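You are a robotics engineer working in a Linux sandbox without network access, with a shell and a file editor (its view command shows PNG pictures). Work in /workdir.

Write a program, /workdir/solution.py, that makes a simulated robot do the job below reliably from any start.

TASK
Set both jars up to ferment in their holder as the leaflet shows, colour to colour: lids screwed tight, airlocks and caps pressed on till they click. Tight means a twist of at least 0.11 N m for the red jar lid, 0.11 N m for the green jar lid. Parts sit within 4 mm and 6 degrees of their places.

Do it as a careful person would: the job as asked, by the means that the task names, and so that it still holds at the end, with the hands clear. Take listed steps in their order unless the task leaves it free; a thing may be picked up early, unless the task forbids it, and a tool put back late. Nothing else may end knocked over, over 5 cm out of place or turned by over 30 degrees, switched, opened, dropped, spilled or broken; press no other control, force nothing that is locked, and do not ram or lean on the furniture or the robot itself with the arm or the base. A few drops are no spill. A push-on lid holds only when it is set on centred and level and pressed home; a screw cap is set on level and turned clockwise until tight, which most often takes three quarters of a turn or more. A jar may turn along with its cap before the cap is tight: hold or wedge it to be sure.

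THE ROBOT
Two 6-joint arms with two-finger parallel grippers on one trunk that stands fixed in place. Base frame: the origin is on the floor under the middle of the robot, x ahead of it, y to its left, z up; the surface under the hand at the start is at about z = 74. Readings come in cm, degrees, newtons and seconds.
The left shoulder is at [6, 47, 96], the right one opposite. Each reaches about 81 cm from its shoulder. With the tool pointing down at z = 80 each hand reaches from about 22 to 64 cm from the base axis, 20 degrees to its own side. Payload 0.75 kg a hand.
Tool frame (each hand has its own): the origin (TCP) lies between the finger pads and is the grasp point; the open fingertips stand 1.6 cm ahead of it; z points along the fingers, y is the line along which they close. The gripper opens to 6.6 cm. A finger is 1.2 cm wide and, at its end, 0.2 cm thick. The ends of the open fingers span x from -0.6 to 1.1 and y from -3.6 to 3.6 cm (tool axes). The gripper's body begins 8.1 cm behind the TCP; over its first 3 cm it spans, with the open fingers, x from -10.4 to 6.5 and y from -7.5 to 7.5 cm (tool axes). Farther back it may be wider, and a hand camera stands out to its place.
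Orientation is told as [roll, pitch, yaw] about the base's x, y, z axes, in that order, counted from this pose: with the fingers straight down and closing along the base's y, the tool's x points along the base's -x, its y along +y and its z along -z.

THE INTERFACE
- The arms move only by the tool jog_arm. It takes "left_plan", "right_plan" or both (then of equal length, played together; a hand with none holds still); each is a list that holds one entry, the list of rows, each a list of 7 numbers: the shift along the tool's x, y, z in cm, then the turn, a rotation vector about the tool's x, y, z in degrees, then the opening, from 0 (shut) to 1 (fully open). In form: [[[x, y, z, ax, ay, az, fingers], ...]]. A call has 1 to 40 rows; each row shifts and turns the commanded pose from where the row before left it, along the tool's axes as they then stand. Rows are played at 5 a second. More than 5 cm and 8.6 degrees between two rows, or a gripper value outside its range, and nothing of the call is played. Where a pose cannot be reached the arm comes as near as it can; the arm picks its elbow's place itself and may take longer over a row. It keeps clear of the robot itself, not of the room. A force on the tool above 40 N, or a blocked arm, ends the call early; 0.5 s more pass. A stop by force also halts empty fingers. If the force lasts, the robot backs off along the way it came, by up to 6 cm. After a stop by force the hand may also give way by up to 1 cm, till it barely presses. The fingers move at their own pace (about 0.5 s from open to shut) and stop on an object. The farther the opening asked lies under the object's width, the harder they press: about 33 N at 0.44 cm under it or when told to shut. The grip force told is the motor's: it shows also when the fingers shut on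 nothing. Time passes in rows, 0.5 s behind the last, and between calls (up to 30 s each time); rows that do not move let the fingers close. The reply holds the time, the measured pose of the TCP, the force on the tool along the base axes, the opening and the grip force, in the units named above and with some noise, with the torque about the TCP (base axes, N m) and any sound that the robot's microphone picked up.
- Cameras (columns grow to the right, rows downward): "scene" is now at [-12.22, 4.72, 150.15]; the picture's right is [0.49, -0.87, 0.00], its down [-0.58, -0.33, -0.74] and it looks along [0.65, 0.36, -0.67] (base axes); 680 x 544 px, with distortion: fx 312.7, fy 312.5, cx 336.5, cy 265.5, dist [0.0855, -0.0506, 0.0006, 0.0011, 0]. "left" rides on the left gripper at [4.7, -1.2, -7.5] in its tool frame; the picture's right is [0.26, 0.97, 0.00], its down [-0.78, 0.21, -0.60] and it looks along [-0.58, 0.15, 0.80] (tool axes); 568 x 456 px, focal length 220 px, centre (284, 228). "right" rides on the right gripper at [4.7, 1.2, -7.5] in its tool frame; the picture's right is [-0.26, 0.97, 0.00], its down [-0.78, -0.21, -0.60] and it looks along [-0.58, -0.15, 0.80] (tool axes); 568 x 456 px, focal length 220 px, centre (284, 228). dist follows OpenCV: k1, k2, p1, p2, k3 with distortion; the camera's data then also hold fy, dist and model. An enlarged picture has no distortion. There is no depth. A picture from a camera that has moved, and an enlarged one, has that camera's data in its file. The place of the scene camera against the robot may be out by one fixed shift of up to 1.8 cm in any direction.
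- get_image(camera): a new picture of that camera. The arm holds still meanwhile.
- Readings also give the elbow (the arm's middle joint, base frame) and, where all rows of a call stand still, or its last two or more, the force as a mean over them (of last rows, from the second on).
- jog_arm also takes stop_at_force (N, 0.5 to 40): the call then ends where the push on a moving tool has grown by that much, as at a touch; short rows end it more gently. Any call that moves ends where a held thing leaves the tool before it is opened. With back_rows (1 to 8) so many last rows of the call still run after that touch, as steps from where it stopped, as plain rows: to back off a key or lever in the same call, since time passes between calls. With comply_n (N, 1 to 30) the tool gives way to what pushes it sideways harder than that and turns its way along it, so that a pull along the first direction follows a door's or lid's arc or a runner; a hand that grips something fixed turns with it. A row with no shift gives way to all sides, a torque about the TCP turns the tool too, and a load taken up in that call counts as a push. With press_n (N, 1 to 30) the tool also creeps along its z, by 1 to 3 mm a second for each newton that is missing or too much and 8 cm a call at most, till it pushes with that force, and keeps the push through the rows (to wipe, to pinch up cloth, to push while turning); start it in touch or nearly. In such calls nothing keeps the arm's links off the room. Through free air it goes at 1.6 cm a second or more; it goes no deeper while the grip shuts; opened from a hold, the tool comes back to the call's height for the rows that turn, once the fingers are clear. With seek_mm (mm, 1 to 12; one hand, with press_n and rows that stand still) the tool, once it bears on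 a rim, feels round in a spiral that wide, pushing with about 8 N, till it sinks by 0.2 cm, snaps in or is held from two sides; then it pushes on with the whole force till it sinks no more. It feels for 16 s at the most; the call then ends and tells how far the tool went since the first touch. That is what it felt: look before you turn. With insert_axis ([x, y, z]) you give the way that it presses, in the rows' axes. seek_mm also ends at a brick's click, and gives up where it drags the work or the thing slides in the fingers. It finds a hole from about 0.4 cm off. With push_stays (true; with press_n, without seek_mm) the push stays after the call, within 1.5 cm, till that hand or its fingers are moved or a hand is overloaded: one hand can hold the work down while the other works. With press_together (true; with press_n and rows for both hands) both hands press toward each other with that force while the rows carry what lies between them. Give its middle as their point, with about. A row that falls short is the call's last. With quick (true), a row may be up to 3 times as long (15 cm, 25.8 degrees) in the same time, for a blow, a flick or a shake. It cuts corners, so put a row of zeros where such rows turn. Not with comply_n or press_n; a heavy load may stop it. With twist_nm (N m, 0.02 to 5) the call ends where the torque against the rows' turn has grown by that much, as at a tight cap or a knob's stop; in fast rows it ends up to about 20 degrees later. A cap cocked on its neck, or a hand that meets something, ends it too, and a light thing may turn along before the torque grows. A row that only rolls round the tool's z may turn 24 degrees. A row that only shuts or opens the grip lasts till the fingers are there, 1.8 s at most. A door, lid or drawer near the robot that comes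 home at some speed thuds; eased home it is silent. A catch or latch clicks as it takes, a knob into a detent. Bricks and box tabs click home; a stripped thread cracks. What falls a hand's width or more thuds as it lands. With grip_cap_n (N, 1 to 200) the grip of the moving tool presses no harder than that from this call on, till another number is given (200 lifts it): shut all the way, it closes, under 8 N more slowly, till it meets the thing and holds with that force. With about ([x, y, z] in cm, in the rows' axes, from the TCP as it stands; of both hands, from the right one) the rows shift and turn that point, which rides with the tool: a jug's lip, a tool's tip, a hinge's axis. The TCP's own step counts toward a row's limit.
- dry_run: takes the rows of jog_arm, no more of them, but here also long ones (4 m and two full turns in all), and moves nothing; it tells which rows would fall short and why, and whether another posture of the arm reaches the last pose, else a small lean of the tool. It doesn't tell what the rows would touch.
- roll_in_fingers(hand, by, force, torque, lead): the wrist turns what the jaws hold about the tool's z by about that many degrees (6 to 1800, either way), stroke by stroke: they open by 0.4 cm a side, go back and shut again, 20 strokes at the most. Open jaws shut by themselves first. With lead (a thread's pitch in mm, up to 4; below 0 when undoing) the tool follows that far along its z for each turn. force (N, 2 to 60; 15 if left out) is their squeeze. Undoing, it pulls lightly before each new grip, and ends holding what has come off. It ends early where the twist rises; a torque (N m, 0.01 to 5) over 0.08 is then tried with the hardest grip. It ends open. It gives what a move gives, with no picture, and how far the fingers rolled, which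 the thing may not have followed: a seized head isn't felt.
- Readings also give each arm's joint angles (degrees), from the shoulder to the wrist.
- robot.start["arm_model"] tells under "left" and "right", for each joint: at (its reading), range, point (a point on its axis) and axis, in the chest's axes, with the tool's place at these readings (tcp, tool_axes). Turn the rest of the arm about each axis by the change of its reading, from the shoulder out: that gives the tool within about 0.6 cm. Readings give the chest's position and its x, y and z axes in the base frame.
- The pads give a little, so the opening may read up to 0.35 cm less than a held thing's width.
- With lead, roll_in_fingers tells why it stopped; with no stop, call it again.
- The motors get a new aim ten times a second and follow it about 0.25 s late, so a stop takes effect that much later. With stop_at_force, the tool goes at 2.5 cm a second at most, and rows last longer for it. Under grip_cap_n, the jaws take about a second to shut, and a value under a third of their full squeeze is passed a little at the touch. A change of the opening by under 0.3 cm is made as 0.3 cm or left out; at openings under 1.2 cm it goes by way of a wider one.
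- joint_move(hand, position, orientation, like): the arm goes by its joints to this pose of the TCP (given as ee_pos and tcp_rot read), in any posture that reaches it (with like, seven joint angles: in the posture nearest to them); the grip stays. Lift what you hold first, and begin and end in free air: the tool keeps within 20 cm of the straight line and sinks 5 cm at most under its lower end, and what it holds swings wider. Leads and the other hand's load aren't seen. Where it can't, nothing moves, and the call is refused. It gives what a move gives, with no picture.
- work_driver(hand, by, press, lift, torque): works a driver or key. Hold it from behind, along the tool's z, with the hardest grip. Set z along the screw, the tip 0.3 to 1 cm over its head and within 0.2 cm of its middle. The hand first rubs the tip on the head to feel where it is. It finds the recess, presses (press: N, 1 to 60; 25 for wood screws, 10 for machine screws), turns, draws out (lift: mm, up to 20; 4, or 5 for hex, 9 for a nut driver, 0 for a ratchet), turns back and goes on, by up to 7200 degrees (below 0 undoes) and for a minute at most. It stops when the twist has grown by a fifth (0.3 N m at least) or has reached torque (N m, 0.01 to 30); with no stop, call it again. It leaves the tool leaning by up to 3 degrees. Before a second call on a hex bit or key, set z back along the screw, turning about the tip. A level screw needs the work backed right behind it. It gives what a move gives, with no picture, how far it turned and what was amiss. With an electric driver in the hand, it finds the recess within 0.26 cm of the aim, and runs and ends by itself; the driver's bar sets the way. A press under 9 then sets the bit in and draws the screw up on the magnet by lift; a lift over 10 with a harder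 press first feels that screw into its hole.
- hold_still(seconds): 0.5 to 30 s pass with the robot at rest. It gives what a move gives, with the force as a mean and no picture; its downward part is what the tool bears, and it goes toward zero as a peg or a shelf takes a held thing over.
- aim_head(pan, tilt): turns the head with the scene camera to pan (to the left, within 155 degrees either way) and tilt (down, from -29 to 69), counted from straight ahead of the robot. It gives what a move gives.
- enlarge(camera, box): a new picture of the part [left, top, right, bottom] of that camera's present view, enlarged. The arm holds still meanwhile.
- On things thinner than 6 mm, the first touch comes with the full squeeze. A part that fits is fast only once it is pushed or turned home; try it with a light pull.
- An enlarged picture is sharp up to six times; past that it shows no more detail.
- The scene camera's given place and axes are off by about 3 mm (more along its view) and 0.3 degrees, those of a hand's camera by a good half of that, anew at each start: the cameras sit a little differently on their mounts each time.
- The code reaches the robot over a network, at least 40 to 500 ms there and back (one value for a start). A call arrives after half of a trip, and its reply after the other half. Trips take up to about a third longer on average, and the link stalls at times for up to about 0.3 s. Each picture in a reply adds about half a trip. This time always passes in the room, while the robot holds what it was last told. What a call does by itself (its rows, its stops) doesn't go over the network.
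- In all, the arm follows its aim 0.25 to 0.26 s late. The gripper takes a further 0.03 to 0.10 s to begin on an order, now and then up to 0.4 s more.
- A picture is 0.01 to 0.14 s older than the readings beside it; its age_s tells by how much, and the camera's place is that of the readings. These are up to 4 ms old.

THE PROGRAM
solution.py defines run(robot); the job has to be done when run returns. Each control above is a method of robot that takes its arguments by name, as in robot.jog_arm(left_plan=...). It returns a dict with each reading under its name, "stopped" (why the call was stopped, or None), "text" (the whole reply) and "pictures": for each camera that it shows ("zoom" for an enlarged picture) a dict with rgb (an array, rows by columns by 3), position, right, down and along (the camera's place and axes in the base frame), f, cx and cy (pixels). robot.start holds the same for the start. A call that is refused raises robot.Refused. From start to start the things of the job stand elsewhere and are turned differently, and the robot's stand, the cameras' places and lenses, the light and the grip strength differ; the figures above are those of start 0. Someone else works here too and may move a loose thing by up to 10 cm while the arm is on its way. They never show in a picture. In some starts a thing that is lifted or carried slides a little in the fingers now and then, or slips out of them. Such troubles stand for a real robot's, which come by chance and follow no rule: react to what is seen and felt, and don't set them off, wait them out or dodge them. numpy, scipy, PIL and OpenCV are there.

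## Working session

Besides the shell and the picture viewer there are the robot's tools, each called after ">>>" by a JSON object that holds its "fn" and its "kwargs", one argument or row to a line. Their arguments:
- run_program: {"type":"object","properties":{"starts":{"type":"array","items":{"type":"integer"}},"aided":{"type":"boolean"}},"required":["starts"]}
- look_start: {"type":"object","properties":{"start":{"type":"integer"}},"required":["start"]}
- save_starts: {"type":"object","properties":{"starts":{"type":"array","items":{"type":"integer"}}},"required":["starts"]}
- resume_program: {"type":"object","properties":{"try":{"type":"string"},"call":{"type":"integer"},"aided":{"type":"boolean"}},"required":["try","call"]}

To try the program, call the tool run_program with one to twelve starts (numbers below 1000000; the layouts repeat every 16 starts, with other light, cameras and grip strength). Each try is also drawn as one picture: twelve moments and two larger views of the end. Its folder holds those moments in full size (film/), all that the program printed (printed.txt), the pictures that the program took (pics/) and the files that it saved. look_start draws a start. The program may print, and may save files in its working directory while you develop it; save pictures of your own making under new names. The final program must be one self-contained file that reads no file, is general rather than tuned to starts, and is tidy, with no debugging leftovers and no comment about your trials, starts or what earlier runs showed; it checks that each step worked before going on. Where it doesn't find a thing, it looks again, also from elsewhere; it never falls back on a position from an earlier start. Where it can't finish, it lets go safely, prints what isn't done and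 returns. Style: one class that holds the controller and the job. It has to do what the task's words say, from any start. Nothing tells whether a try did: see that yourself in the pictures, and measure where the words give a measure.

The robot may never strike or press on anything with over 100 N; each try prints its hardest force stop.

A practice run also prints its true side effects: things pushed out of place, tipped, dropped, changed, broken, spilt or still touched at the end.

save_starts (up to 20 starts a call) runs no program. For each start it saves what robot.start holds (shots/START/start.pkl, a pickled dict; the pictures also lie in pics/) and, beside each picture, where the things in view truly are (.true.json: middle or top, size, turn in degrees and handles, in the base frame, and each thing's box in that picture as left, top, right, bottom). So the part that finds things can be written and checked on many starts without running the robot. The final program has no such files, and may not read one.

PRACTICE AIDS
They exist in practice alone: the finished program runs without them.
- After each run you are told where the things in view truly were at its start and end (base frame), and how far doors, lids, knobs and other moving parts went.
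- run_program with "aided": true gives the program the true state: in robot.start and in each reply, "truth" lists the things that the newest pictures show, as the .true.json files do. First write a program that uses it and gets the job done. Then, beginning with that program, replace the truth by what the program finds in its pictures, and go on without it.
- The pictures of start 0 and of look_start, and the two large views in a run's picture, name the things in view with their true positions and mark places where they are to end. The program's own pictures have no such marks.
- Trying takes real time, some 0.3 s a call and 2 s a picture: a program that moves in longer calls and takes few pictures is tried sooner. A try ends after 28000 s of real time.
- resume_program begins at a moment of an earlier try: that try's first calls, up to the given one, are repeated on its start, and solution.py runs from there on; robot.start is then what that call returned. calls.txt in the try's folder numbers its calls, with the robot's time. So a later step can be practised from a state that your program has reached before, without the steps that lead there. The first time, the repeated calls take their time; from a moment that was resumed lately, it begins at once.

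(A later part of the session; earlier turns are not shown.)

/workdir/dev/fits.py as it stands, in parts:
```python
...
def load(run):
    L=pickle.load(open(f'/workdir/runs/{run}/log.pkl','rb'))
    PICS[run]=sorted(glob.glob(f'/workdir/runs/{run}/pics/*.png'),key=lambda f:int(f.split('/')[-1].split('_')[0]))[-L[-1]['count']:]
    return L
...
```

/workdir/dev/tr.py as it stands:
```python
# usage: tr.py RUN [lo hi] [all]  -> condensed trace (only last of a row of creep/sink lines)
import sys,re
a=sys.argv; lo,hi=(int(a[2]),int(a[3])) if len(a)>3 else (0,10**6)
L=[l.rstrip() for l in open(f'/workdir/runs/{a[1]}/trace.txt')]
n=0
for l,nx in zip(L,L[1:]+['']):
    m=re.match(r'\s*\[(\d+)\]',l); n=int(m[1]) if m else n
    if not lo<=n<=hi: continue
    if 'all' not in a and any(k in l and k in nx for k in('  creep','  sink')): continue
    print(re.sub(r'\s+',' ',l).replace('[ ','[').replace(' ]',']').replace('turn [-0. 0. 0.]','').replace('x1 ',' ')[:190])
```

```bash
cd /workdir/dev && python3 tr.py 033_start6 327 370 | cut -c1-120; python3 - <<'E'
import pickle
L=pickle.load(open('/workdir/runs/033_start6/log.pkl','rb'))
for d in L:
    if d['type']=='call' and 327<d['n']<368 and 'left_ee_pos' in d['reply']:
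        r=d['reply']; print(d['n'],d['name'][:4],r['left_ee_pos'],r['left_tcp_rot'],r['left_ft_force'],[(t['name'][:8],t['centre']) for t in r.get('truth',[]) if 'holder' in t['name']])
E
python3 fits.py 033_start6 '330<n<372' 3
```

```text
 [327] fit weight q0.96 shift [0.1 -0. -0.03] turn [-0. -0. -0.]
[327] t541 cpu37 install weight red
 [327] tilt 20 cost 1.1
[327] t541 cpu39 pick weight
 [331] fit weight q0.93 shift [-0.01 -0. -0.] turn [-0. -0. 0.]
 [333] grasp error [0.11 0.06 -0.] force [-3.8, 2.1, 2.0]
 [334] width 1.4
[336] t562 cpu39 line_up
 [340] fit weight q0.87 shift [-0.09 0.01 -0.01] turn [-0.6 -0.3 0.]
 [340] fit jar q0.40 shift [0.89 0.71 0.01] turn [0.1 -0.1 0.]
 [340] TROUBLE the red jar is not where it was
[340] t567 cpu39 free_hands
[340] t567 cpu39 take_stock
[340] t567 cpu39 survey
 [349] loose ['red lid', 'green lid', 'red airlock', 'weight', 'green cap', 'float', 'float', 'green airlock', 'red cap'
[349] t576 cpu45 put_down weight
 [356] fit weight q0.93 shift [-0.03 -0.17 -0.02] turn [-0. -0. 0.]
[356] t601 cpu45 install weight red
 [356] tilt 30 cost 0.8
[356] t601 cpu46 pick weight
 [360] fit weight q0.96 shift [0.01 0.01 -0.] turn [-0. -0. -0.]
 [362] grasp error [-0.03 -0.01 0.02] force [-3.8, 1.9, 2.9]
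 [363] width 1.42
[365] t625 cpu47 line_up
 [369] fit weight q0.47 shift [-0.09 0.24 0.17] turn [-0.3 0.6 -0.]
 [369] fit weight q0.49 shift [-0.22 0.51 0.36] turn [-1.1 1.2 0.]
 [369] fit jar q0.20 shift [-0.39 0.22 -0.09] turn [0.1 -0.1 0.]
 [369] TROUBLE the red jar is not where it was
[369] t630 cpu47 free_hands
[369] t630 cpu47 take_stock
[369] t630 cpu47 survey
328 jog_ [47.9, 29.5, 82.51] [1.0, -23.8, -67.7] [4.1, -1.1, -1.7] [('jar hold', [45.5, 7.7, 75.5])]
329 jog_ [47.54, 29.15, 82.52] [1.7, -20.2, -53.6] [3.8, -1.2, -1.7] [('jar hold', [45.5, 7.7, 75.5])]
330 hold [47.53, 29.15, 82.54] [1.7, -20.2, -53.6] [3.8, -1.1, -2.1] [('jar hold', [45.5, 7.7, 75.5])]
332 jog_ [48.55, 27.74, 78.95] [1.3, -20.2, -53.7] [-3.9, 1.3, 1.5] [('jar hold', [45.5, 7.7, 75.5])]
333 jog_ [48.98, 27.1, 77.38] [1.3, -20.2, -53.7] [-3.8, 2.1, 2.0] [('jar hold', [45.5, 7.7, 75.5])]
334 jog_ [49.01, 27.05, 77.38] [1.4, -20.1, -53.7] [-4.7, 2.1, 3.5] [('jar hold', [45.5, 7.7, 75.5])]
335 jog_ [48.9, 27.05, 80.48] [1.3, -20.1, -53.7] [0.3, -0.8, -4.2] [('jar hold', [45.5, 7.7, 75.5])]
336 jog_ [25.55, 30.44, 92.97] [1.3, -20.0, -61.9] [4.3, -3.5, 0.0] [('jar hold', [45.5, 7.7, 75.5])]
337 jog_ [25.86, 29.55, 92.73] [1.2, -20.2, -62.0] [-3.2, 2.8, 0.0] [('jar hold', [45.5, 7.7, 75.5])]
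338 jog_ [25.67, 30.24, 91.61] [1.4, -20.1, -61.9] [-0.7, -0.7, 2.0] [('jar hold', [45.5, 7.7, 75.5])]
339 hold [25.65, 30.26, 91.57] [1.4, -20.1, -61.9] [-0.9, 0.0, 2.0] [('jar hold', [45.5, 7.7, 75.5])]
341 jog_ [28.15, 52.13, 109.93] [0.2, -24.4, 12.9] [1.9, -0.8, -3.6] [('jar hold', [45.5, 7.7, 75.5])]
342 aim_ [28.15, 52.13, 109.98] [0.2, -24.5, 12.9] [1.2, 0.4, -2.3] [('jar hold', [45.5, 7.7, 75.5])]
350 jog_ [48.78, 27.03, 79.92] [1.2, -19.4, -53.6] [-4.7, 1.2, 1.2] [('jar hold', [45.5, 7.7, 75.5])]
351 jog_ [48.79, 26.99, 77.39] [1.5, -19.3, -53.8] [-1.2, 1.7, 6.7] [('jar hold', [45.5, 7.7, 75.5])]
352 jog_ [48.83, 26.84, 77.42] [1.6, -19.6, -53.8] [1.6, -1.3, -1.2] [('jar hold', [45.5, 7.7, 75.5])]
353 jog_ [48.82, 26.82, 77.42] [1.5, -19.6, -53.7] [0.4, 0.4, -0.7] [('jar hold', [45.5, 7.7, 75.5])]
354 jog_ [47.42, 28.66, 82.4] [1.6, -19.7, -53.6] [4.8, -1.1, -2.4] [('jar hold', [45.5, 7.7, 75.5])]
355 hold [47.39, 28.68, 82.4] [1.6, -19.6, -53.6] [4.4, -1.6, -2.2] [('jar hold', [45.5, 7.7, 75.5])]
357 jog_ [47.35, 28.74, 82.41] [1.5, -19.6, -53.6] [3.8, -1.3, -3.4] [('jar hold', [45.5, 7.7, 75.5])]
358 jog_ [47.42, 29.86, 81.8] [0.7, -28.4, -67.8] [1.1, -0.1, 1.3] [('jar hold', [45.5, 7.7, 75.5])]
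359 hold [47.39, 29.88, 81.77] [0.6, -28.4, -67.8] [1.2, 0.4, 1.1] [('jar hold', [45.5, 7.7, 75.5])]
361 jog_ [47.98, 27.86, 78.59] [0.7, -28.8, -67.9] [-3.0, 1.5, 3.1] [('jar hold', [45.5, 7.7, 75.5])]
362 jog_ [48.48, 27.2, 77.25] [0.8, -28.8, -68.0] [-3.8, 1.9, 2.9] [('jar hold', [45.5, 7.7, 75.5])]
363 jog_ [48.5, 27.15, 77.27] [0.9, -28.8, -68.1] [-4.0, 2.1, 1.7] [('jar hold', [45.5, 7.7, 75.5])]
364 jog_ [48.51, 27.1, 80.56] [1.2, -28.9, -68.0] [0.3, 0.3, -4.5] [('jar hold', [45.5, 7.7, 75.5])]
365 jog_ [24.83, -8.78, 93.1] [0.7, -30.6, -70.5] [-2.1, 4.3, 0.5] [('jar hold', [38.8, -6.7, 75.5])]
366 jog_ [24.64, -10.0, 93.26] [0.7, -30.9, -70.4] [-2.9, 6.4, -1.0] [('jar hold', [38.8, -6.7, 75.5])]
367 jog_ [24.64, -9.39, 92.38] [0.5, -31.3, -70.9] [1.5, -8.6, -0.2] [('jar hold', [38.8, -6.7, 75.5])]
```

View /workdir/pics/a.png

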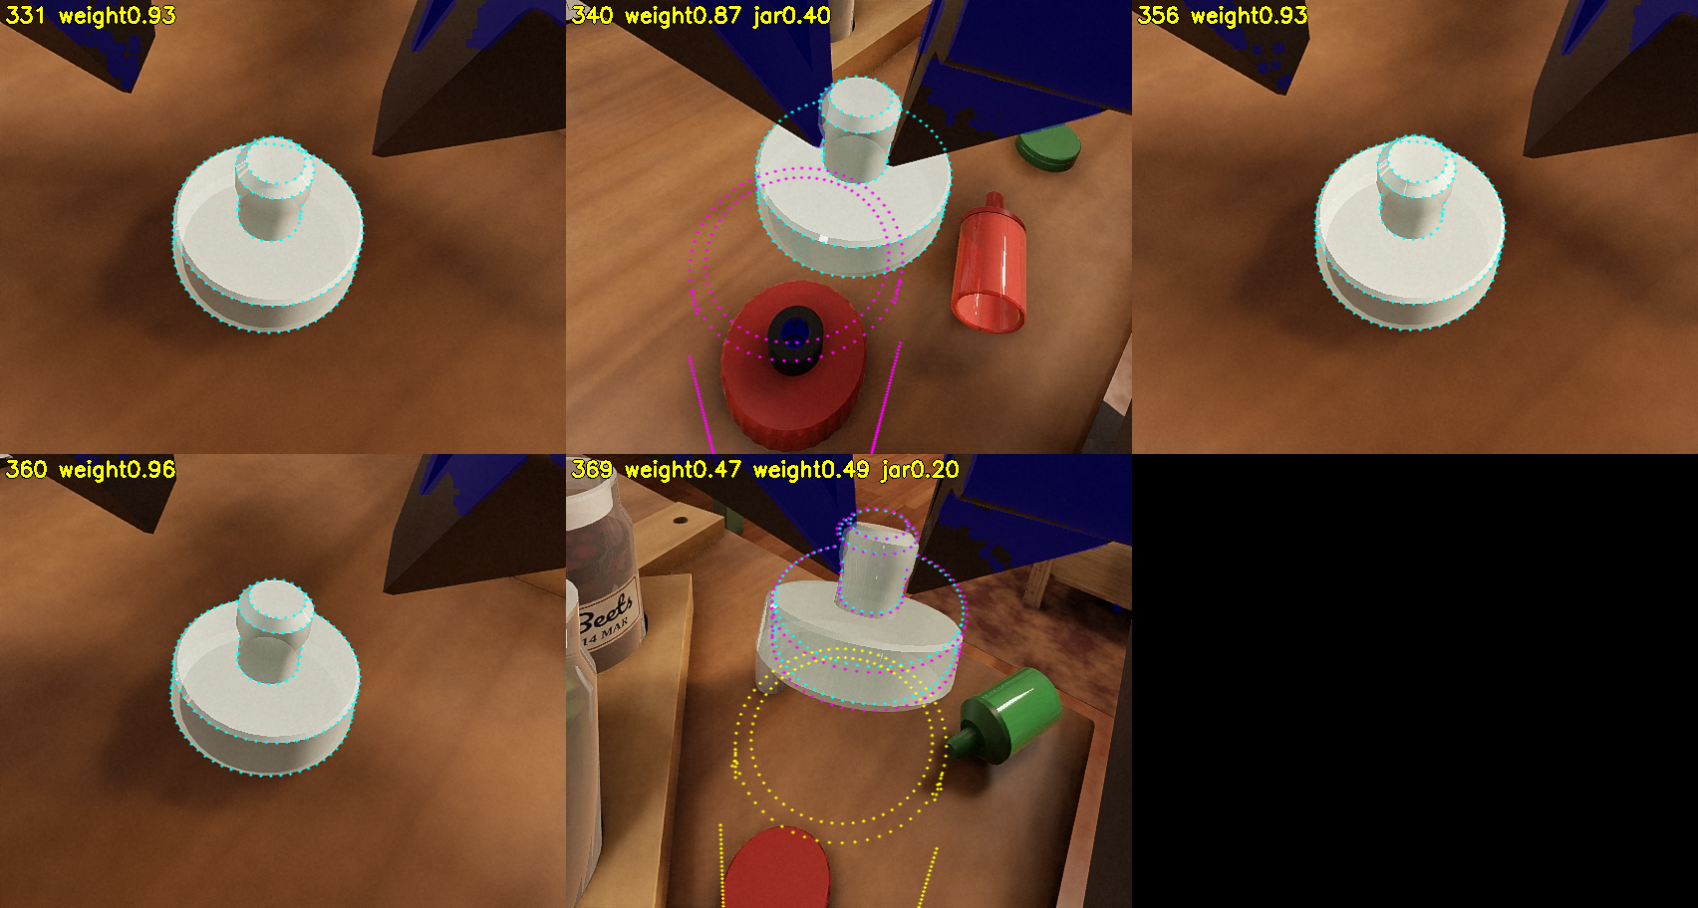

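```bash
cd /workdir; wc dev/src/*; cat dev/src/a_geometry.py
```

```text
  100   490  3738 dev/src/a_geometry.py
  324  2113 16745 dev/src/b_vision.py
  151  1061  8546 dev/src/c_survey.py
  321  2243 16462 dev/src/d_plan.py
   70   551  3758 dev/src/e_calib.py
  612  3431 30954 dev/src/f_job.py
 1578  9889 80203 total
"""Sets two jars up to ferment: jars, weights, lids, airlocks, floats and caps, in that order.

The head camera maps the table. Each arm is calibrated against that map with its hand camera,
which then guides every grasp and every fit. Lengths are in cm, angles in degrees.
"""
from contextlib import suppress
from types import SimpleNamespace as Record

import cv2
import numpy as np
from scipy.optimize import least_squares
from scipy.spatial.transform import Rotation

# ---------------------------------------------------------------- geometry and kinematics

UP = np.array([0.0, 0.0, 1.0])
TABLE = 74.0
TOOL_DOWN = np.diag([-1.0, 1.0, -1.0])
SHOULDER = {"left": np.array([6.0, 47.0, 96.0]), "right": np.array([6.0, -47.0, 96.0])}
UPPER_ARM, FOREARM, HAND = np.hypot(30, 6), 30.0, 20.0
ELBOW_RISE = np.degrees(np.arctan2(30, 6))
JOINT_LOW = np.array([-150, -80, 22, -160, 14, -165])
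JOINT_HIGH = np.array([150, 66, 165, 160, 118, 165])


def unit(v):
    return v / np.maximum(np.linalg.norm(v, axis=-1, keepdims=True), 1e-12)


def rotation(*vector):
    return cv2.Rodrigues(np.radians(np.array(vector, float)))[0]


def rotvec(R):
    return np.degrees(Rotation.from_matrix(R).as_rotvec())


def bearing(v):
    return np.degrees(np.arctan2(v[1], v[0]))


def heading(angle):
    return np.array([np.cos(np.radians(angle)), np.sin(np.radians(angle)), 0.0])


def span(v):
    """Horizontal length."""
    return np.hypot(v[..., 0], v[..., 1])


def swing(a, b):
    """The smallest rotation that takes the unit vector a to b."""
    axis = np.cross(a, b)
    return rotation(*unit(axis) * np.degrees(np.arctan2(np.linalg.norm(axis), a @ b)))


def tool_axes(azimuth, tilt):
    """Fingers down, then raised by tilt towards azimuth; they close along a level line."""
    return rotation(0, 0, azimuth) @ rotation(0, -tilt, 0) @ TOOL_DOWN


def forward(hand, q):
    """Tool place, tool axes and Jacobian (per degree) for the six joint angles."""
    shoulder, waist = SHOULDER[hand], rotation(0, 0, q[0])
    elbow = shoulder + UPPER_ARM * (waist @ rotation(0, q[1] - ELBOW_RISE, 0))[:, 0]
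    forearm = waist @ rotation(0, q[1] + q[2] - 90, 0)
    wrist = elbow + FOREARM * forearm[:, 0]
    bent = forearm @ rotation(-q[3], 0, 0) @ rotation(0, q[4], 0)
    R = bent @ rotation(-q[5], 0, 0) @ rotation(0, -90, 0) @ TOOL_DOWN
    p = wrist + HAND * R[:, 2]
    axes = np.array([UP, waist[:, 1], waist[:, 1], -forearm[:, 0], bent[:, 1], -bent[:, 0]])
    levers = p - np.array([shoulder, shoulder, elbow, wrist, wrist, wrist])
    return p, R, np.vstack([np.radians(np.cross(axes, levers)).T, axes.T])


def inverse(hand, p, R):
    """Joint angles for a tool pose; beyond its reach the arm comes out straight."""
    wrist = p - HAND * R[:, 2] - SHOULDER[hand]
    cosine = (wrist @ wrist - UPPER_ARM ** 2 - FOREARM ** 2) / (2 * UPPER_ARM * FOREARM)
    bend = np.arccos(np.clip(cosine, -1, 1))
    rise = np.degrees(np.arctan2(wrist[2], span(wrist))
                      + np.arctan2(FOREARM * np.sin(bend), UPPER_ARM + FOREARM * np.cos(bend)))
    bend = np.degrees(bend)
    forearm = rotation(0, 0, bearing(wrist)) @ rotation(0, bend - rise, 0)
    M = forearm.T @ R @ TOOL_DOWN @ rotation(0, 90, 0)
    turns = np.degrees([-np.arctan2(M[1, 0], -M[2, 0]), np.arccos(np.clip(M[0, 0], -1, 1)),
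                        -np.arctan2(M[0, 1], M[0, 2])])
    return np.r_[bearing(wrist), ELBOW_RISE - rise, bend + 90 - ELBOW_RISE, turns]


def wrist_motion(hand, q):
    """How the wrist's place follows the three big joints (per degree)."""
    _, R, J = forward(hand, q)
    return J[:3, :3] - np.radians(np.cross(J[3:, :3].T, HAND * R[:, 2])).T


def joint_margin(q):
    return min(np.min(q - JOINT_LOW), np.min(JOINT_HIGH - q))
```

```bash
cd /workdir; cat dev/src/e_calib.py
```

```text
# ---------------------------------------------------------------- the arms' own errors

# N m for each degree that a joint is held off its command.
STIFFNESS = np.radians([43, 265, 227, 10.4, 37, 10.4])
# How far off the joints' zeros, the arm's stand, and the hand camera's place and aim are likely to be.
ERROR_SIZES = np.array([1, 1, 1, 3, 3, 3] + [1.0] * 3 + [0.18] * 3 + [0.2] * 3)


def lag(arm, q, way):
    """How far friction leaves the joints from their command when they last went this way (0: at rest)."""
    p, R, _ = forward(arm.name, q)
    wrist, hand = ((p - back * R[:, 2] - SHOULDER[arm.name]) @ heading(q[0]) for back in (HAND, 12))
    load = 0.083 * UPPER_ARM * np.cos(np.radians(ELBOW_RISE - q[1])) + 0.044 * wrist + 0.074 * hand
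    rising = np.array([-0.14, 0.085 * load - 0.37, -0.1, -0.08, -0.1, -0.08]) + arm.bias[0]
    falling = np.array([0.14, 0.285 * load + 0.52, 0.78, 0.08, 0.2, 0.08]) + arm.bias[1]
    return (rising + falling) / 2 + way * (rising - falling) / 2


def yielding(arm, q, push):
    """How far the command has to lie beyond q for the tool to push down with this force."""
    return -push * np.degrees(forward(arm.name, q)[2][2]) / 100 / STIFFNESS


def step_between(arm, a, b):
    """The shift and turn, in the tool's axes, from the joints a to b."""
    (p0, R0, _), (p1, R1, _) = forward(arm.name, a), forward(arm.name, b)
    return np.r_[(p1 - p0) @ R0, rotvec(R0.T @ R1)]


def viewpoints(arm, world, centres, count):
    """Joint angles, as unlike each other as may be, from which the hand camera sees many of the centres."""
    poses = []
    for centre in centres:
        for tilt, offset in ((5, 0), (10, -50), (10, 50), (28, -35), (28, 35), (42, 0), (42, -25), (42, 25)):
            R = tool_axes(bearing(centre - SHOULDER[arm.name]) + offset, tilt)
            q = joints_for(arm, centre * [1, 1, 0] + TABLE * UP - R @ [3, 0, 18 / np.cos(np.radians(tilt))], R)
            if joint_margin(q) > 6 and q[2] < 135 and abs(q[3]) < 100 and clearance(arm, world, q, FULL_OPENING) > 4:
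                camera = hand_camera(arm, q)
                local = (centres - camera.eye) @ R
                seen = in_frame(camera, centres, 30) & (local[:, 0] > -0.45 * local[:, 2]) & (local[:, 2] < 40)
                poses.append((seen.sum(), q))
    poses = [q for seen, q in sorted(poses, key=lambda pose: -pose[0])[:len(poses) * 2 // 3]]
    chosen = poses[:1]
    while len(chosen) < min(count, len(poses)):
        chosen.append(max(poses, key=lambda q: min(np.linalg.norm((q - c) * [2, 2, 2, 1, 1, 1]) for c in chosen)))
    return chosen[:1] + sorted(chosen[1:], key=lambda q: q[5])


def solve_errors(arm):
    """The errors of the arm that explain best where its camera has seen points of the map."""
    def misfit(scaled):
        trial = Record(**{**vars(arm), "errors": scaled * ERROR_SIZES})
        return np.concatenate([(project(hand_camera(trial, q), points) - pixels).ravel() / np.sqrt(len(points))
                               for q, points, pixels in arm.sightings] + [scaled / 2])

    return least_squares(misfit, arm.errors / ERROR_SIZES, loss="soft_l1", max_nfev=12).x * ERROR_SIZES


def frame_round(camera, points):
    """The box of the picture, in its own proportions, that holds the points."""
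    pixels = np.clip(project(camera, points), 0, camera.size)
    size = camera.size * np.clip((np.ptp(pixels, axis=0) / camera.size).max(), 1 / 6, 1)
    corner = np.clip((pixels.min(0) + pixels.max(0) - size) / 2, 0, camera.size - size)
    return [int(round(value)) for value in (*corner, *(corner + size))]


def surroundings(thing, margin):
    return np.vstack([circle(radius(thing) + margin, z, 12)[0] for z in (-margin, height(thing) + margin)]) @ thing.R.T + thing.p
```

```bash
cd /workdir; sed -n 1,330p dev/src/f_job.py
```

```text
# ---------------------------------------------------------------- the controller and the job

JAR_WEIGHT = 3.3
TIGHT = 0.11
WAIST_PLAY = 0.2
NUDGES = [0.0, -0.08, 0.08, 0.0, -0.14, 0.14]
CLICKING = ("airlock", "cap")
FINGERTIP = np.array([0.85, 0.0, 1.6])
RIM_OPENING = 2.8
ATTEMPTS = 6


class Fermenter:
    """Drives the arms through the leaflet's steps; a step that goes wrong raises RuntimeError and is tried anew."""

    def __init__(self, robot):
        self.robot, self.reading = robot, robot.start
        self.arms = {name: Record(name=name, aim=None, opening=FULL_OPENING, held=None, hold=None, lens=None,
                                  gains=None, errors=np.zeros(15), sightings=[], bias=np.zeros((2, 6)), balks=[],
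                                  side=1) for name in SHOULDER}
        self.left = self.arms["left"]
        self.world, self.holder, self.loose, self.stacks = None, None, [], {colour: [] for colour in FILLING}
        self.step, self.done, self.clicked, self.troubled = None, [], False, True

    # ---- moving

    def take_over(self, arm):
        """Makes the arm's command the pose in which it stands."""
        arm.aim = self.joints(arm)
        if arm.lens is None:
            p, R, _ = forward(arm.name, arm.aim)
            arm.lens = camera_of(self.robot.start["pictures"][arm.name])
            arm.lens.eye, arm.lens.axes = (arm.lens.eye - p) @ R, arm.lens.axes @ R
        with suppress(self.robot.Refused):
            self.reading = self.robot.joint_move(hand=arm.name, position=self.reading[arm.name + "_ee_pos"],
                                                 orientation=self.reading[arm.name + "_tcp_rot"])

    def joints(self, arm):
        R = Rotation.from_euler("xyz", self.reading[arm.name + "_tcp_rot"], degrees=True).as_matrix() @ TOOL_DOWN
        return inverse(arm.name, np.array(self.reading[arm.name + "_ee_pos"]), R)

    def pose(self, arm):
        return pose_of(arm, self.joints(arm))

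    def command(self, arm, aims):
        """Plays rows that take the arm's command through these joint angles."""
        rows, grip = [], 0.0 if arm.held else arm.opening / FULL_OPENING
        for aim in aims:
            step = step_between(arm, arm.aim, aim)
            for q in between(arm.aim, aim, int(max(np.linalg.norm(step[:3]) / 4.5, np.linalg.norm(step[3:]) / 8)) + 1):
                rows.append([*step_between(arm, arm.aim, q).tolist(), grip])
                arm.aim = q
        for first in range(0, len(rows), 40):
            self.reading = self.robot.jog_arm(**{arm.name + "_plan": [rows[first:first + 40]]})
            self.clicked |= "snap" in self.reading["text"] or "click" in self.reading["text"]
            short = [told for name, told in self.reading.items() if "out of reach" in name]
            if short:
                arm.balks.append(self.joints(arm))
            if short or self.reading["stopped"]:
                reason = self.reading["stopped"] or short[0]
                self.take_over(arm)
                raise RuntimeError(f"the {arm.name} arm was stopped: {reason}")
        if arm.held and not self.grips(arm):
            raise RuntimeError(f"the {name_of(arm.held)} is not between the fingers")

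    def grips(self, arm):
        return abs(self.reading[arm.name + "_opening"] - PARTS[arm.held.kind].width) < 0.5

    def move(self, arm, path, push=0.0, learn=0.0):
        """Takes the joints along the path, allowing for their friction and for a downward push of the tool.

        With learn, that share of the error at the end goes into the model of the friction.
        """
        start = last = self.joints(arm)
        push -= JAR_WEIGHT * (arm.held is not None and arm.held.kind == "jar")
        way, aims = np.zeros(6), []
        for q in path:
            turning = abs(q - last) > 0.04
            way, last = np.where(turning, np.sign(q - last), way), np.where(turning, q, last)
            aims += [at - lag(arm, at, way) + yielding(arm, at, push) for at in ([q] if aims else [start, q])]
        self.command(arm, aims + aims[-1:])
        reached = self.joints(arm)
        error = np.clip(reached - path[-1], -0.6, 0.6) * ((reached - start) * way > 0.3)
        arm.bias += learn * error * [way > 0, way < 0]

    def slide(self, arm, p, R, step=1.0, **options):
        """Moves the tool along a straight line."""
        p0, R0 = self.pose(arm)
        turn = rotvec(R @ R0.T)
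        shares = between(0, 1, int(max(np.linalg.norm(p - p0) / step, np.linalg.norm(turn) / 4)) + 1)
        self.move(arm, [joints_for(arm, p0 + (p - p0) * s, rotation(*turn * s) @ R0) for s in shares], **options)

    def shift(self, arm, offset, **options):
        p, R = self.pose(arm)
        self.slide(arm, p + offset, R, **options)

    def creep(self, arm, offset):
        """Shifts the tool a little, as nearly by offset as can be done without turning shoulder or elbow back.

        The arm follows small shifts smoothly but small turns only in jerks, and a joint that turns back sticks.
        """
        p, R, _ = forward(arm.name, arm.aim)
        J = wrist_motion(arm.name, arm.aim)
        waist, _, elbow = np.linalg.solve(J, offset)
        if waist * arm.side < -0.05:
            arm.side, waist = -arm.side, waist / 2 - WAIST_PLAY * arm.side
        elbow = max(elbow, 0.0)
        shift = J @ [arm.side * max(waist * arm.side, 0.0), max((offset[2] - J[2, 2] * elbow) / J[2, 1], 0.0), elbow]
        self.command(arm, [inverse(arm.name, p + share * shift, R) for share in (0.5, 1, 1)])

    def swing_through(self, arm, corners):
        """Moves from corner to corner by the joints, easing in and out."""
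        path = []
        for a, b in zip(corners, corners[1:]):
            count = int(np.linalg.norm((b - a) * [1, 1, 1, 0.4, 0.5, 0.4]) / (2.5 if arm.held else 3.5)) + 2
            path += [a + (b - a) * np.sin(angle) ** 2 for angle in between(0, np.pi / 2, count) if abs(b - a).max() > 0.1]
        self.move(arm, path + corners[-1:], learn=0.3)

    def travel(self, arm, goal, touching=()):
        room = 1.5 if arm.held else 3.5
        self.swing_through(arm, plan_route(arm, self.world, self.joints(arm), goal, touching, room))

    def park(self, arm):
        start, place = self.joints(arm), PARKED[arm.name]
        goal = inverse(arm.name, place, tool_axes(bearing(place - SHOULDER[arm.name]), 25 * (arm.held is not None)))
        if abs(goal - start).max() < 3:
            return
        if self.world:
            self.travel(arm, goal)
        else:
            self.swing_through(arm, [start, start - [0, 6, 0, 0, 0, 0], goal])

    def set_fingers(self, arm, opening):
        arm.held, arm.opening = None, opening
        self.command(arm, [arm.aim])

    # ---- seeing

    def survey(self):
        """Maps the table with the head camera, the arms being out of its way."""
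        for arm in self.arms.values():
            self.park(arm)
        self.reading = self.robot.aim_head(pan=15, tilt=50)
        camera = camera_of(self.robot.get_image(camera="scene")["pictures"]["scene"])
        corners = project(camera, np.array([(x, y, TABLE) for x in (19, 50, 82) for y in (-32, 15, 64)] + [(78, 60, 87)]))
        low, high, tile = np.maximum(corners.min(0) - 8, 0), np.minimum(corners.max(0) + 8, camera.size), np.array([200, 160])
        columns, rows = (np.linspace(a, b - size, int(np.ceil((b - a - 20) / (size - 20)))).astype(int).tolist()
                         for a, b, size in zip(low, high, tile))
        tiles = [camera_of(self.robot.enlarge(camera="scene", box=[x, y, x + 200, y + 160])["pictures"]["zoom"])
                 for x in columns for y in rows]
        absent = sum(self.stacks.values(), [arm.held for arm in self.arms.values() if arm.held])
        wanted = [(kind, own_colour(kind, colour)) for kind in PARTS for colour in FILLING]
        for thing in absent:
            wanted.remove((thing.kind, thing.colour))
        table = read_table(mosaic(tiles), wanted, self.world, self.stacked)
        for thing in self.loose:
            found = [other for other in table.things if (other.kind, other.colour) == (thing.kind, thing.colour)]
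            if len(found) < wanted.count((thing.kind, thing.colour)) and all(span(t.p - thing.p) > 2 for t in found):
                table.things.append(thing)
        self.loose = [thing for thing in table.things if thing.kind in PARTS]
        self.holder, self.stacks = table.holder, self.stacked(table.holder)
        table.things = sum(self.stacks.values(), [table.holder] + table.things)
        self.world = table
        note("loose", [name_of(thing) for thing in self.loose])

    def stacked(self, holder):
        """The parts that are in place, as they stand if the holder is here."""
        return {colour: [moved(thing, (mouth_of(holder, colour) - stack[0].p) * [1, 1, 0]) for thing in stack]
                for colour, stack in self.stacks.items()}

    def forget(self, part):
        """Takes a part off the map."""
        for things in (self.world.things, self.loose, *self.stacks.values()):
            things[:] = [thing for thing in things if thing is not part]

    def look(self, arm, points=None):
        """A view from the hand camera, enlarged round the points, with the fingers taken out."""
        self.reading = self.robot.hold_still(seconds=0.5)
        q = self.joints(arm)
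        camera = hand_camera(arm, q)
        box = [0, 0, *map(int, camera.size)] if points is None else frame_round(camera, points)
        picture = self.robot.enlarge(camera=arm.name, box=box)["pictures"]["zoom"]
        told = camera_of(picture)
        camera.f, camera.centre, camera.size, camera.q = told.f, told.centre, told.size, q
        view = make_view(camera, picture["rgb"], white_balance(picture["rgb"]) if arm.gains is None else arm.gains)
        p, R = pose_of(arm, q)
        fingers = [hull_mask(view, finger_points(self.reading[arm.name + "_opening"], side) @ R.T + p, int(view.f / 40))
                   for side in (-1, 1)]
        grey = np.ptp(view.image, axis=2) < 14 + 0.12 * view.image.max(2)
        dark = cv2.morphologyEx(((view.image.max(2) < 85) & grey).astype(np.uint8), cv2.MORPH_OPEN, np.ones((3, 3)))
        hide(view, cv2.dilate(dark * (fingers[0] | fingers[1]), np.ones((7, 7))) > 0)
        return view

    def calibrate(self, arm):
        """Learns how far the arm truly is from its readings, by looking at the mapped things from all sides."""
        gains = []
        for q in viewpoints(arm, self.world, np.array([middle(thing) for thing in self.world.things]), 8):
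            self.travel(arm, q)
            view = self.look(arm)
            gains.append(white_balance(view.rgb))
            near = [thing for thing in self.world.things
                    if np.linalg.norm(thing.p - view.eye) < 45 and in_frame(view, middle(thing)[None], 0)[0]]
            doubt = 1 / (1 + len(arm.sightings)) ** 0.7
            result = fit(view, near, doubt * np.array([1.5, 1.5, 1.5, 4, 4, 4]), view.eye, tries=[int(9000 * doubt)] * 2)
            if result.quality > 0.5:
                points = np.vstack([outline(thing, view.eye)[0][::6] for thing in near])
                seen = (points - view.eye) @ result.turn.T + view.eye + result.shift
                arm.sightings.append((view.q, points[shows(view, seen)], project(view, seen[shows(view, seen)])))
                arm.errors = solve_errors(arm)
        arm.gains = np.median(gains, axis=0)
        if len(arm.sightings) < 4:
            arm.errors, arm.sightings = np.zeros(15), []
            raise RuntimeError(f"the {arm.name} hand's camera does not see what the head saw")

    def use(self, arm):
        """Makes an arm ready for work, the other being out of its way."""
        for other in self.arms.values():
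            if other is not arm:
                self.park(other)
        if not arm.sightings:
            self.calibrate(arm)

    def scout(self, kind, colour):
        """Looks all over the table, with one hand camera after the other, for a part that the head does not see."""
        places = np.array([(x, y, TABLE) for x in range(26, 70, 10) for y in range(-20, 56, 10)])
        for arm in self.arms.values():
            self.use(arm)
            for q in viewpoints(arm, self.world, places, 8):
                self.travel(arm, q)
                view = self.look(arm)
                result = spot_from_hand(view, self.world, kind, colour)
                if result.quality > 0.62:
                    self.loose.append(result.thing)
                    self.world.things.append(result.thing)
                    return [result.thing]
        raise RuntimeError(f"no {name_of(Record(kind=kind, colour=colour))} is to be seen")

    def find(self, arm, thing):
        """Looks closely at a thing that should rest in view and puts its place right; returns the correction."""
        view = self.look(arm, surroundings(thing, 1.5))
        result = fit(view, [thing], np.array([0.5, 0.5, 0.15, 0, 0, 4 * is_lying(thing)]), middle(thing))
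        if result.quality < 0.55:
            self.forget(thing)
            raise RuntimeError(f"the {name_of(thing)} is not where it was")
        thing.p, thing.R = result.thing.p, result.thing.R
        return np.linalg.norm(result.shift)

    def measure(self, close=False):
        """Finds, in one picture, how the held part sits in the fingers and where the mouth for it is.

        From close above, the part hides most of the mouth, and the picture mainly tells its place to the side.
        """
        arm, base = self.left, self.base()
        held = moved(arm.held, *self.pose(arm))
        rim = self.mouth() + circle(radius(base) + 0.8 if base.kind in SHAPES else 5.5, -0.8 - 2 * close, 12)[0]
        view = self.look(arm, np.vstack([surroundings(held, 0.6), rim]))
        p, R = pose_of(arm, view.q)
        held, yaw = moved(arm.held, p, R), bearing(R[:, 1]) - 90
        result = fit(view, [held], np.array([0.3, 0.15, 0.3, 1.5, 3, 0]), p + R[:, 2], yaw)
        if result.quality < 0.6:
            slid = fit(view, [held], np.array([0.7, 0.15, 0.7, 2, 9, 0]), p + R[:, 2], yaw, [4000] * 3)
            result = max(result, slid, key=lambda result: result.merit)
        if result.quality < 0.45:
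            raise RuntimeError(f"the {name_of(held)} does not sit in the fingers as it should")
        arm.held = moved(result.thing, -p @ R, R.T)
        hide(view, silhouette(view, result.thing, 4))
        spread = [0.02, 0.15, 0.02, 0, 0, 0] if close else [0.4, 0.4, 0.2, 0.5, 0.5, base.kind == "holder"]
        result = fit(view, [base], np.array(spread), self.mouth(), yaw)
        if result.quality > 0.45:
            for thing in self.stack() or [base]:
                thing.p = thing.p + result.shift
        elif not close:
            raise RuntimeError(f"the {name_of(base)} is not where it was")

    def inspect(self):
        """Looks at the part that was put in last; returns the fit."""
        part = self.stack()[-1]
        view = self.look(self.left, surroundings(part, 2.5))
        result = fit(view, [part], np.array([0.3, 0.3, 0.3, 3, 3, 0]), middle(part))
        hide(view, silhouette(view, result.thing, 3))
        fit(view, [self.base()], np.array([0.3, 0.3, 0.3, 1, 1, 0]), self.mouth())
        return result

    # ---- the step in hand

    def stack(self):
        return self.stacks[self.step.colour]

    def base(self):
        """The thing whose mouth takes the part."""
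        return next(thing for thing in [self.holder] + self.stack() if thing.kind == PARTS[self.step.kind].base)

    def mouth(self):
        return mouth_of(self.base(), self.step.colour)

    def miss(self):
        """The way from the held part's foot to the point of the mouth that it aims at."""
        p, R = self.pose(self.left)
        return self.mouth() + self.step.nudge - p - R @ self.left.held.p

    def depth(self):
        return self.miss()[2]

    def is_in(self):
        return any(thing.kind == self.step.kind for thing in self.stack())

    # ---- fetching

    def take_hold(self, part, grasp):
        arm = grasp.arm
        self.set_fingers(arm, grasp.hold.opening)
        p, R = aim_at(grasp, part)
        back = stand_off(part.kind, R)
        self.travel(arm, joints_for(arm, p + back, R))
        if self.find(arm, part) > 0.6:
            self.slide(arm, aim_at(grasp, part)[0] + back, R)
            self.find(arm, part)
        p, R = aim_at(grasp, part)
        self.slide(arm, p + 0.3 * back, R, learn=0.5)
        self.slide(arm, p, R, step=0.4, learn=0.3)
        note("grasp error", self.pose(arm)[0] - p, "force", self.reading[arm.name + "_ft_force"])
        p, R = self.pose(arm)
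        arm.held, arm.hold = moved(part, -p @ R, R.T), grasp.hold
        arm.held.p[1] = 0.0
        self.command(arm, [arm.aim])
        note("width", self.reading[arm.name + "_opening"])

    def pick(self, part, grasp):
        self.use(grasp.arm)
        self.take_hold(part, grasp)
```

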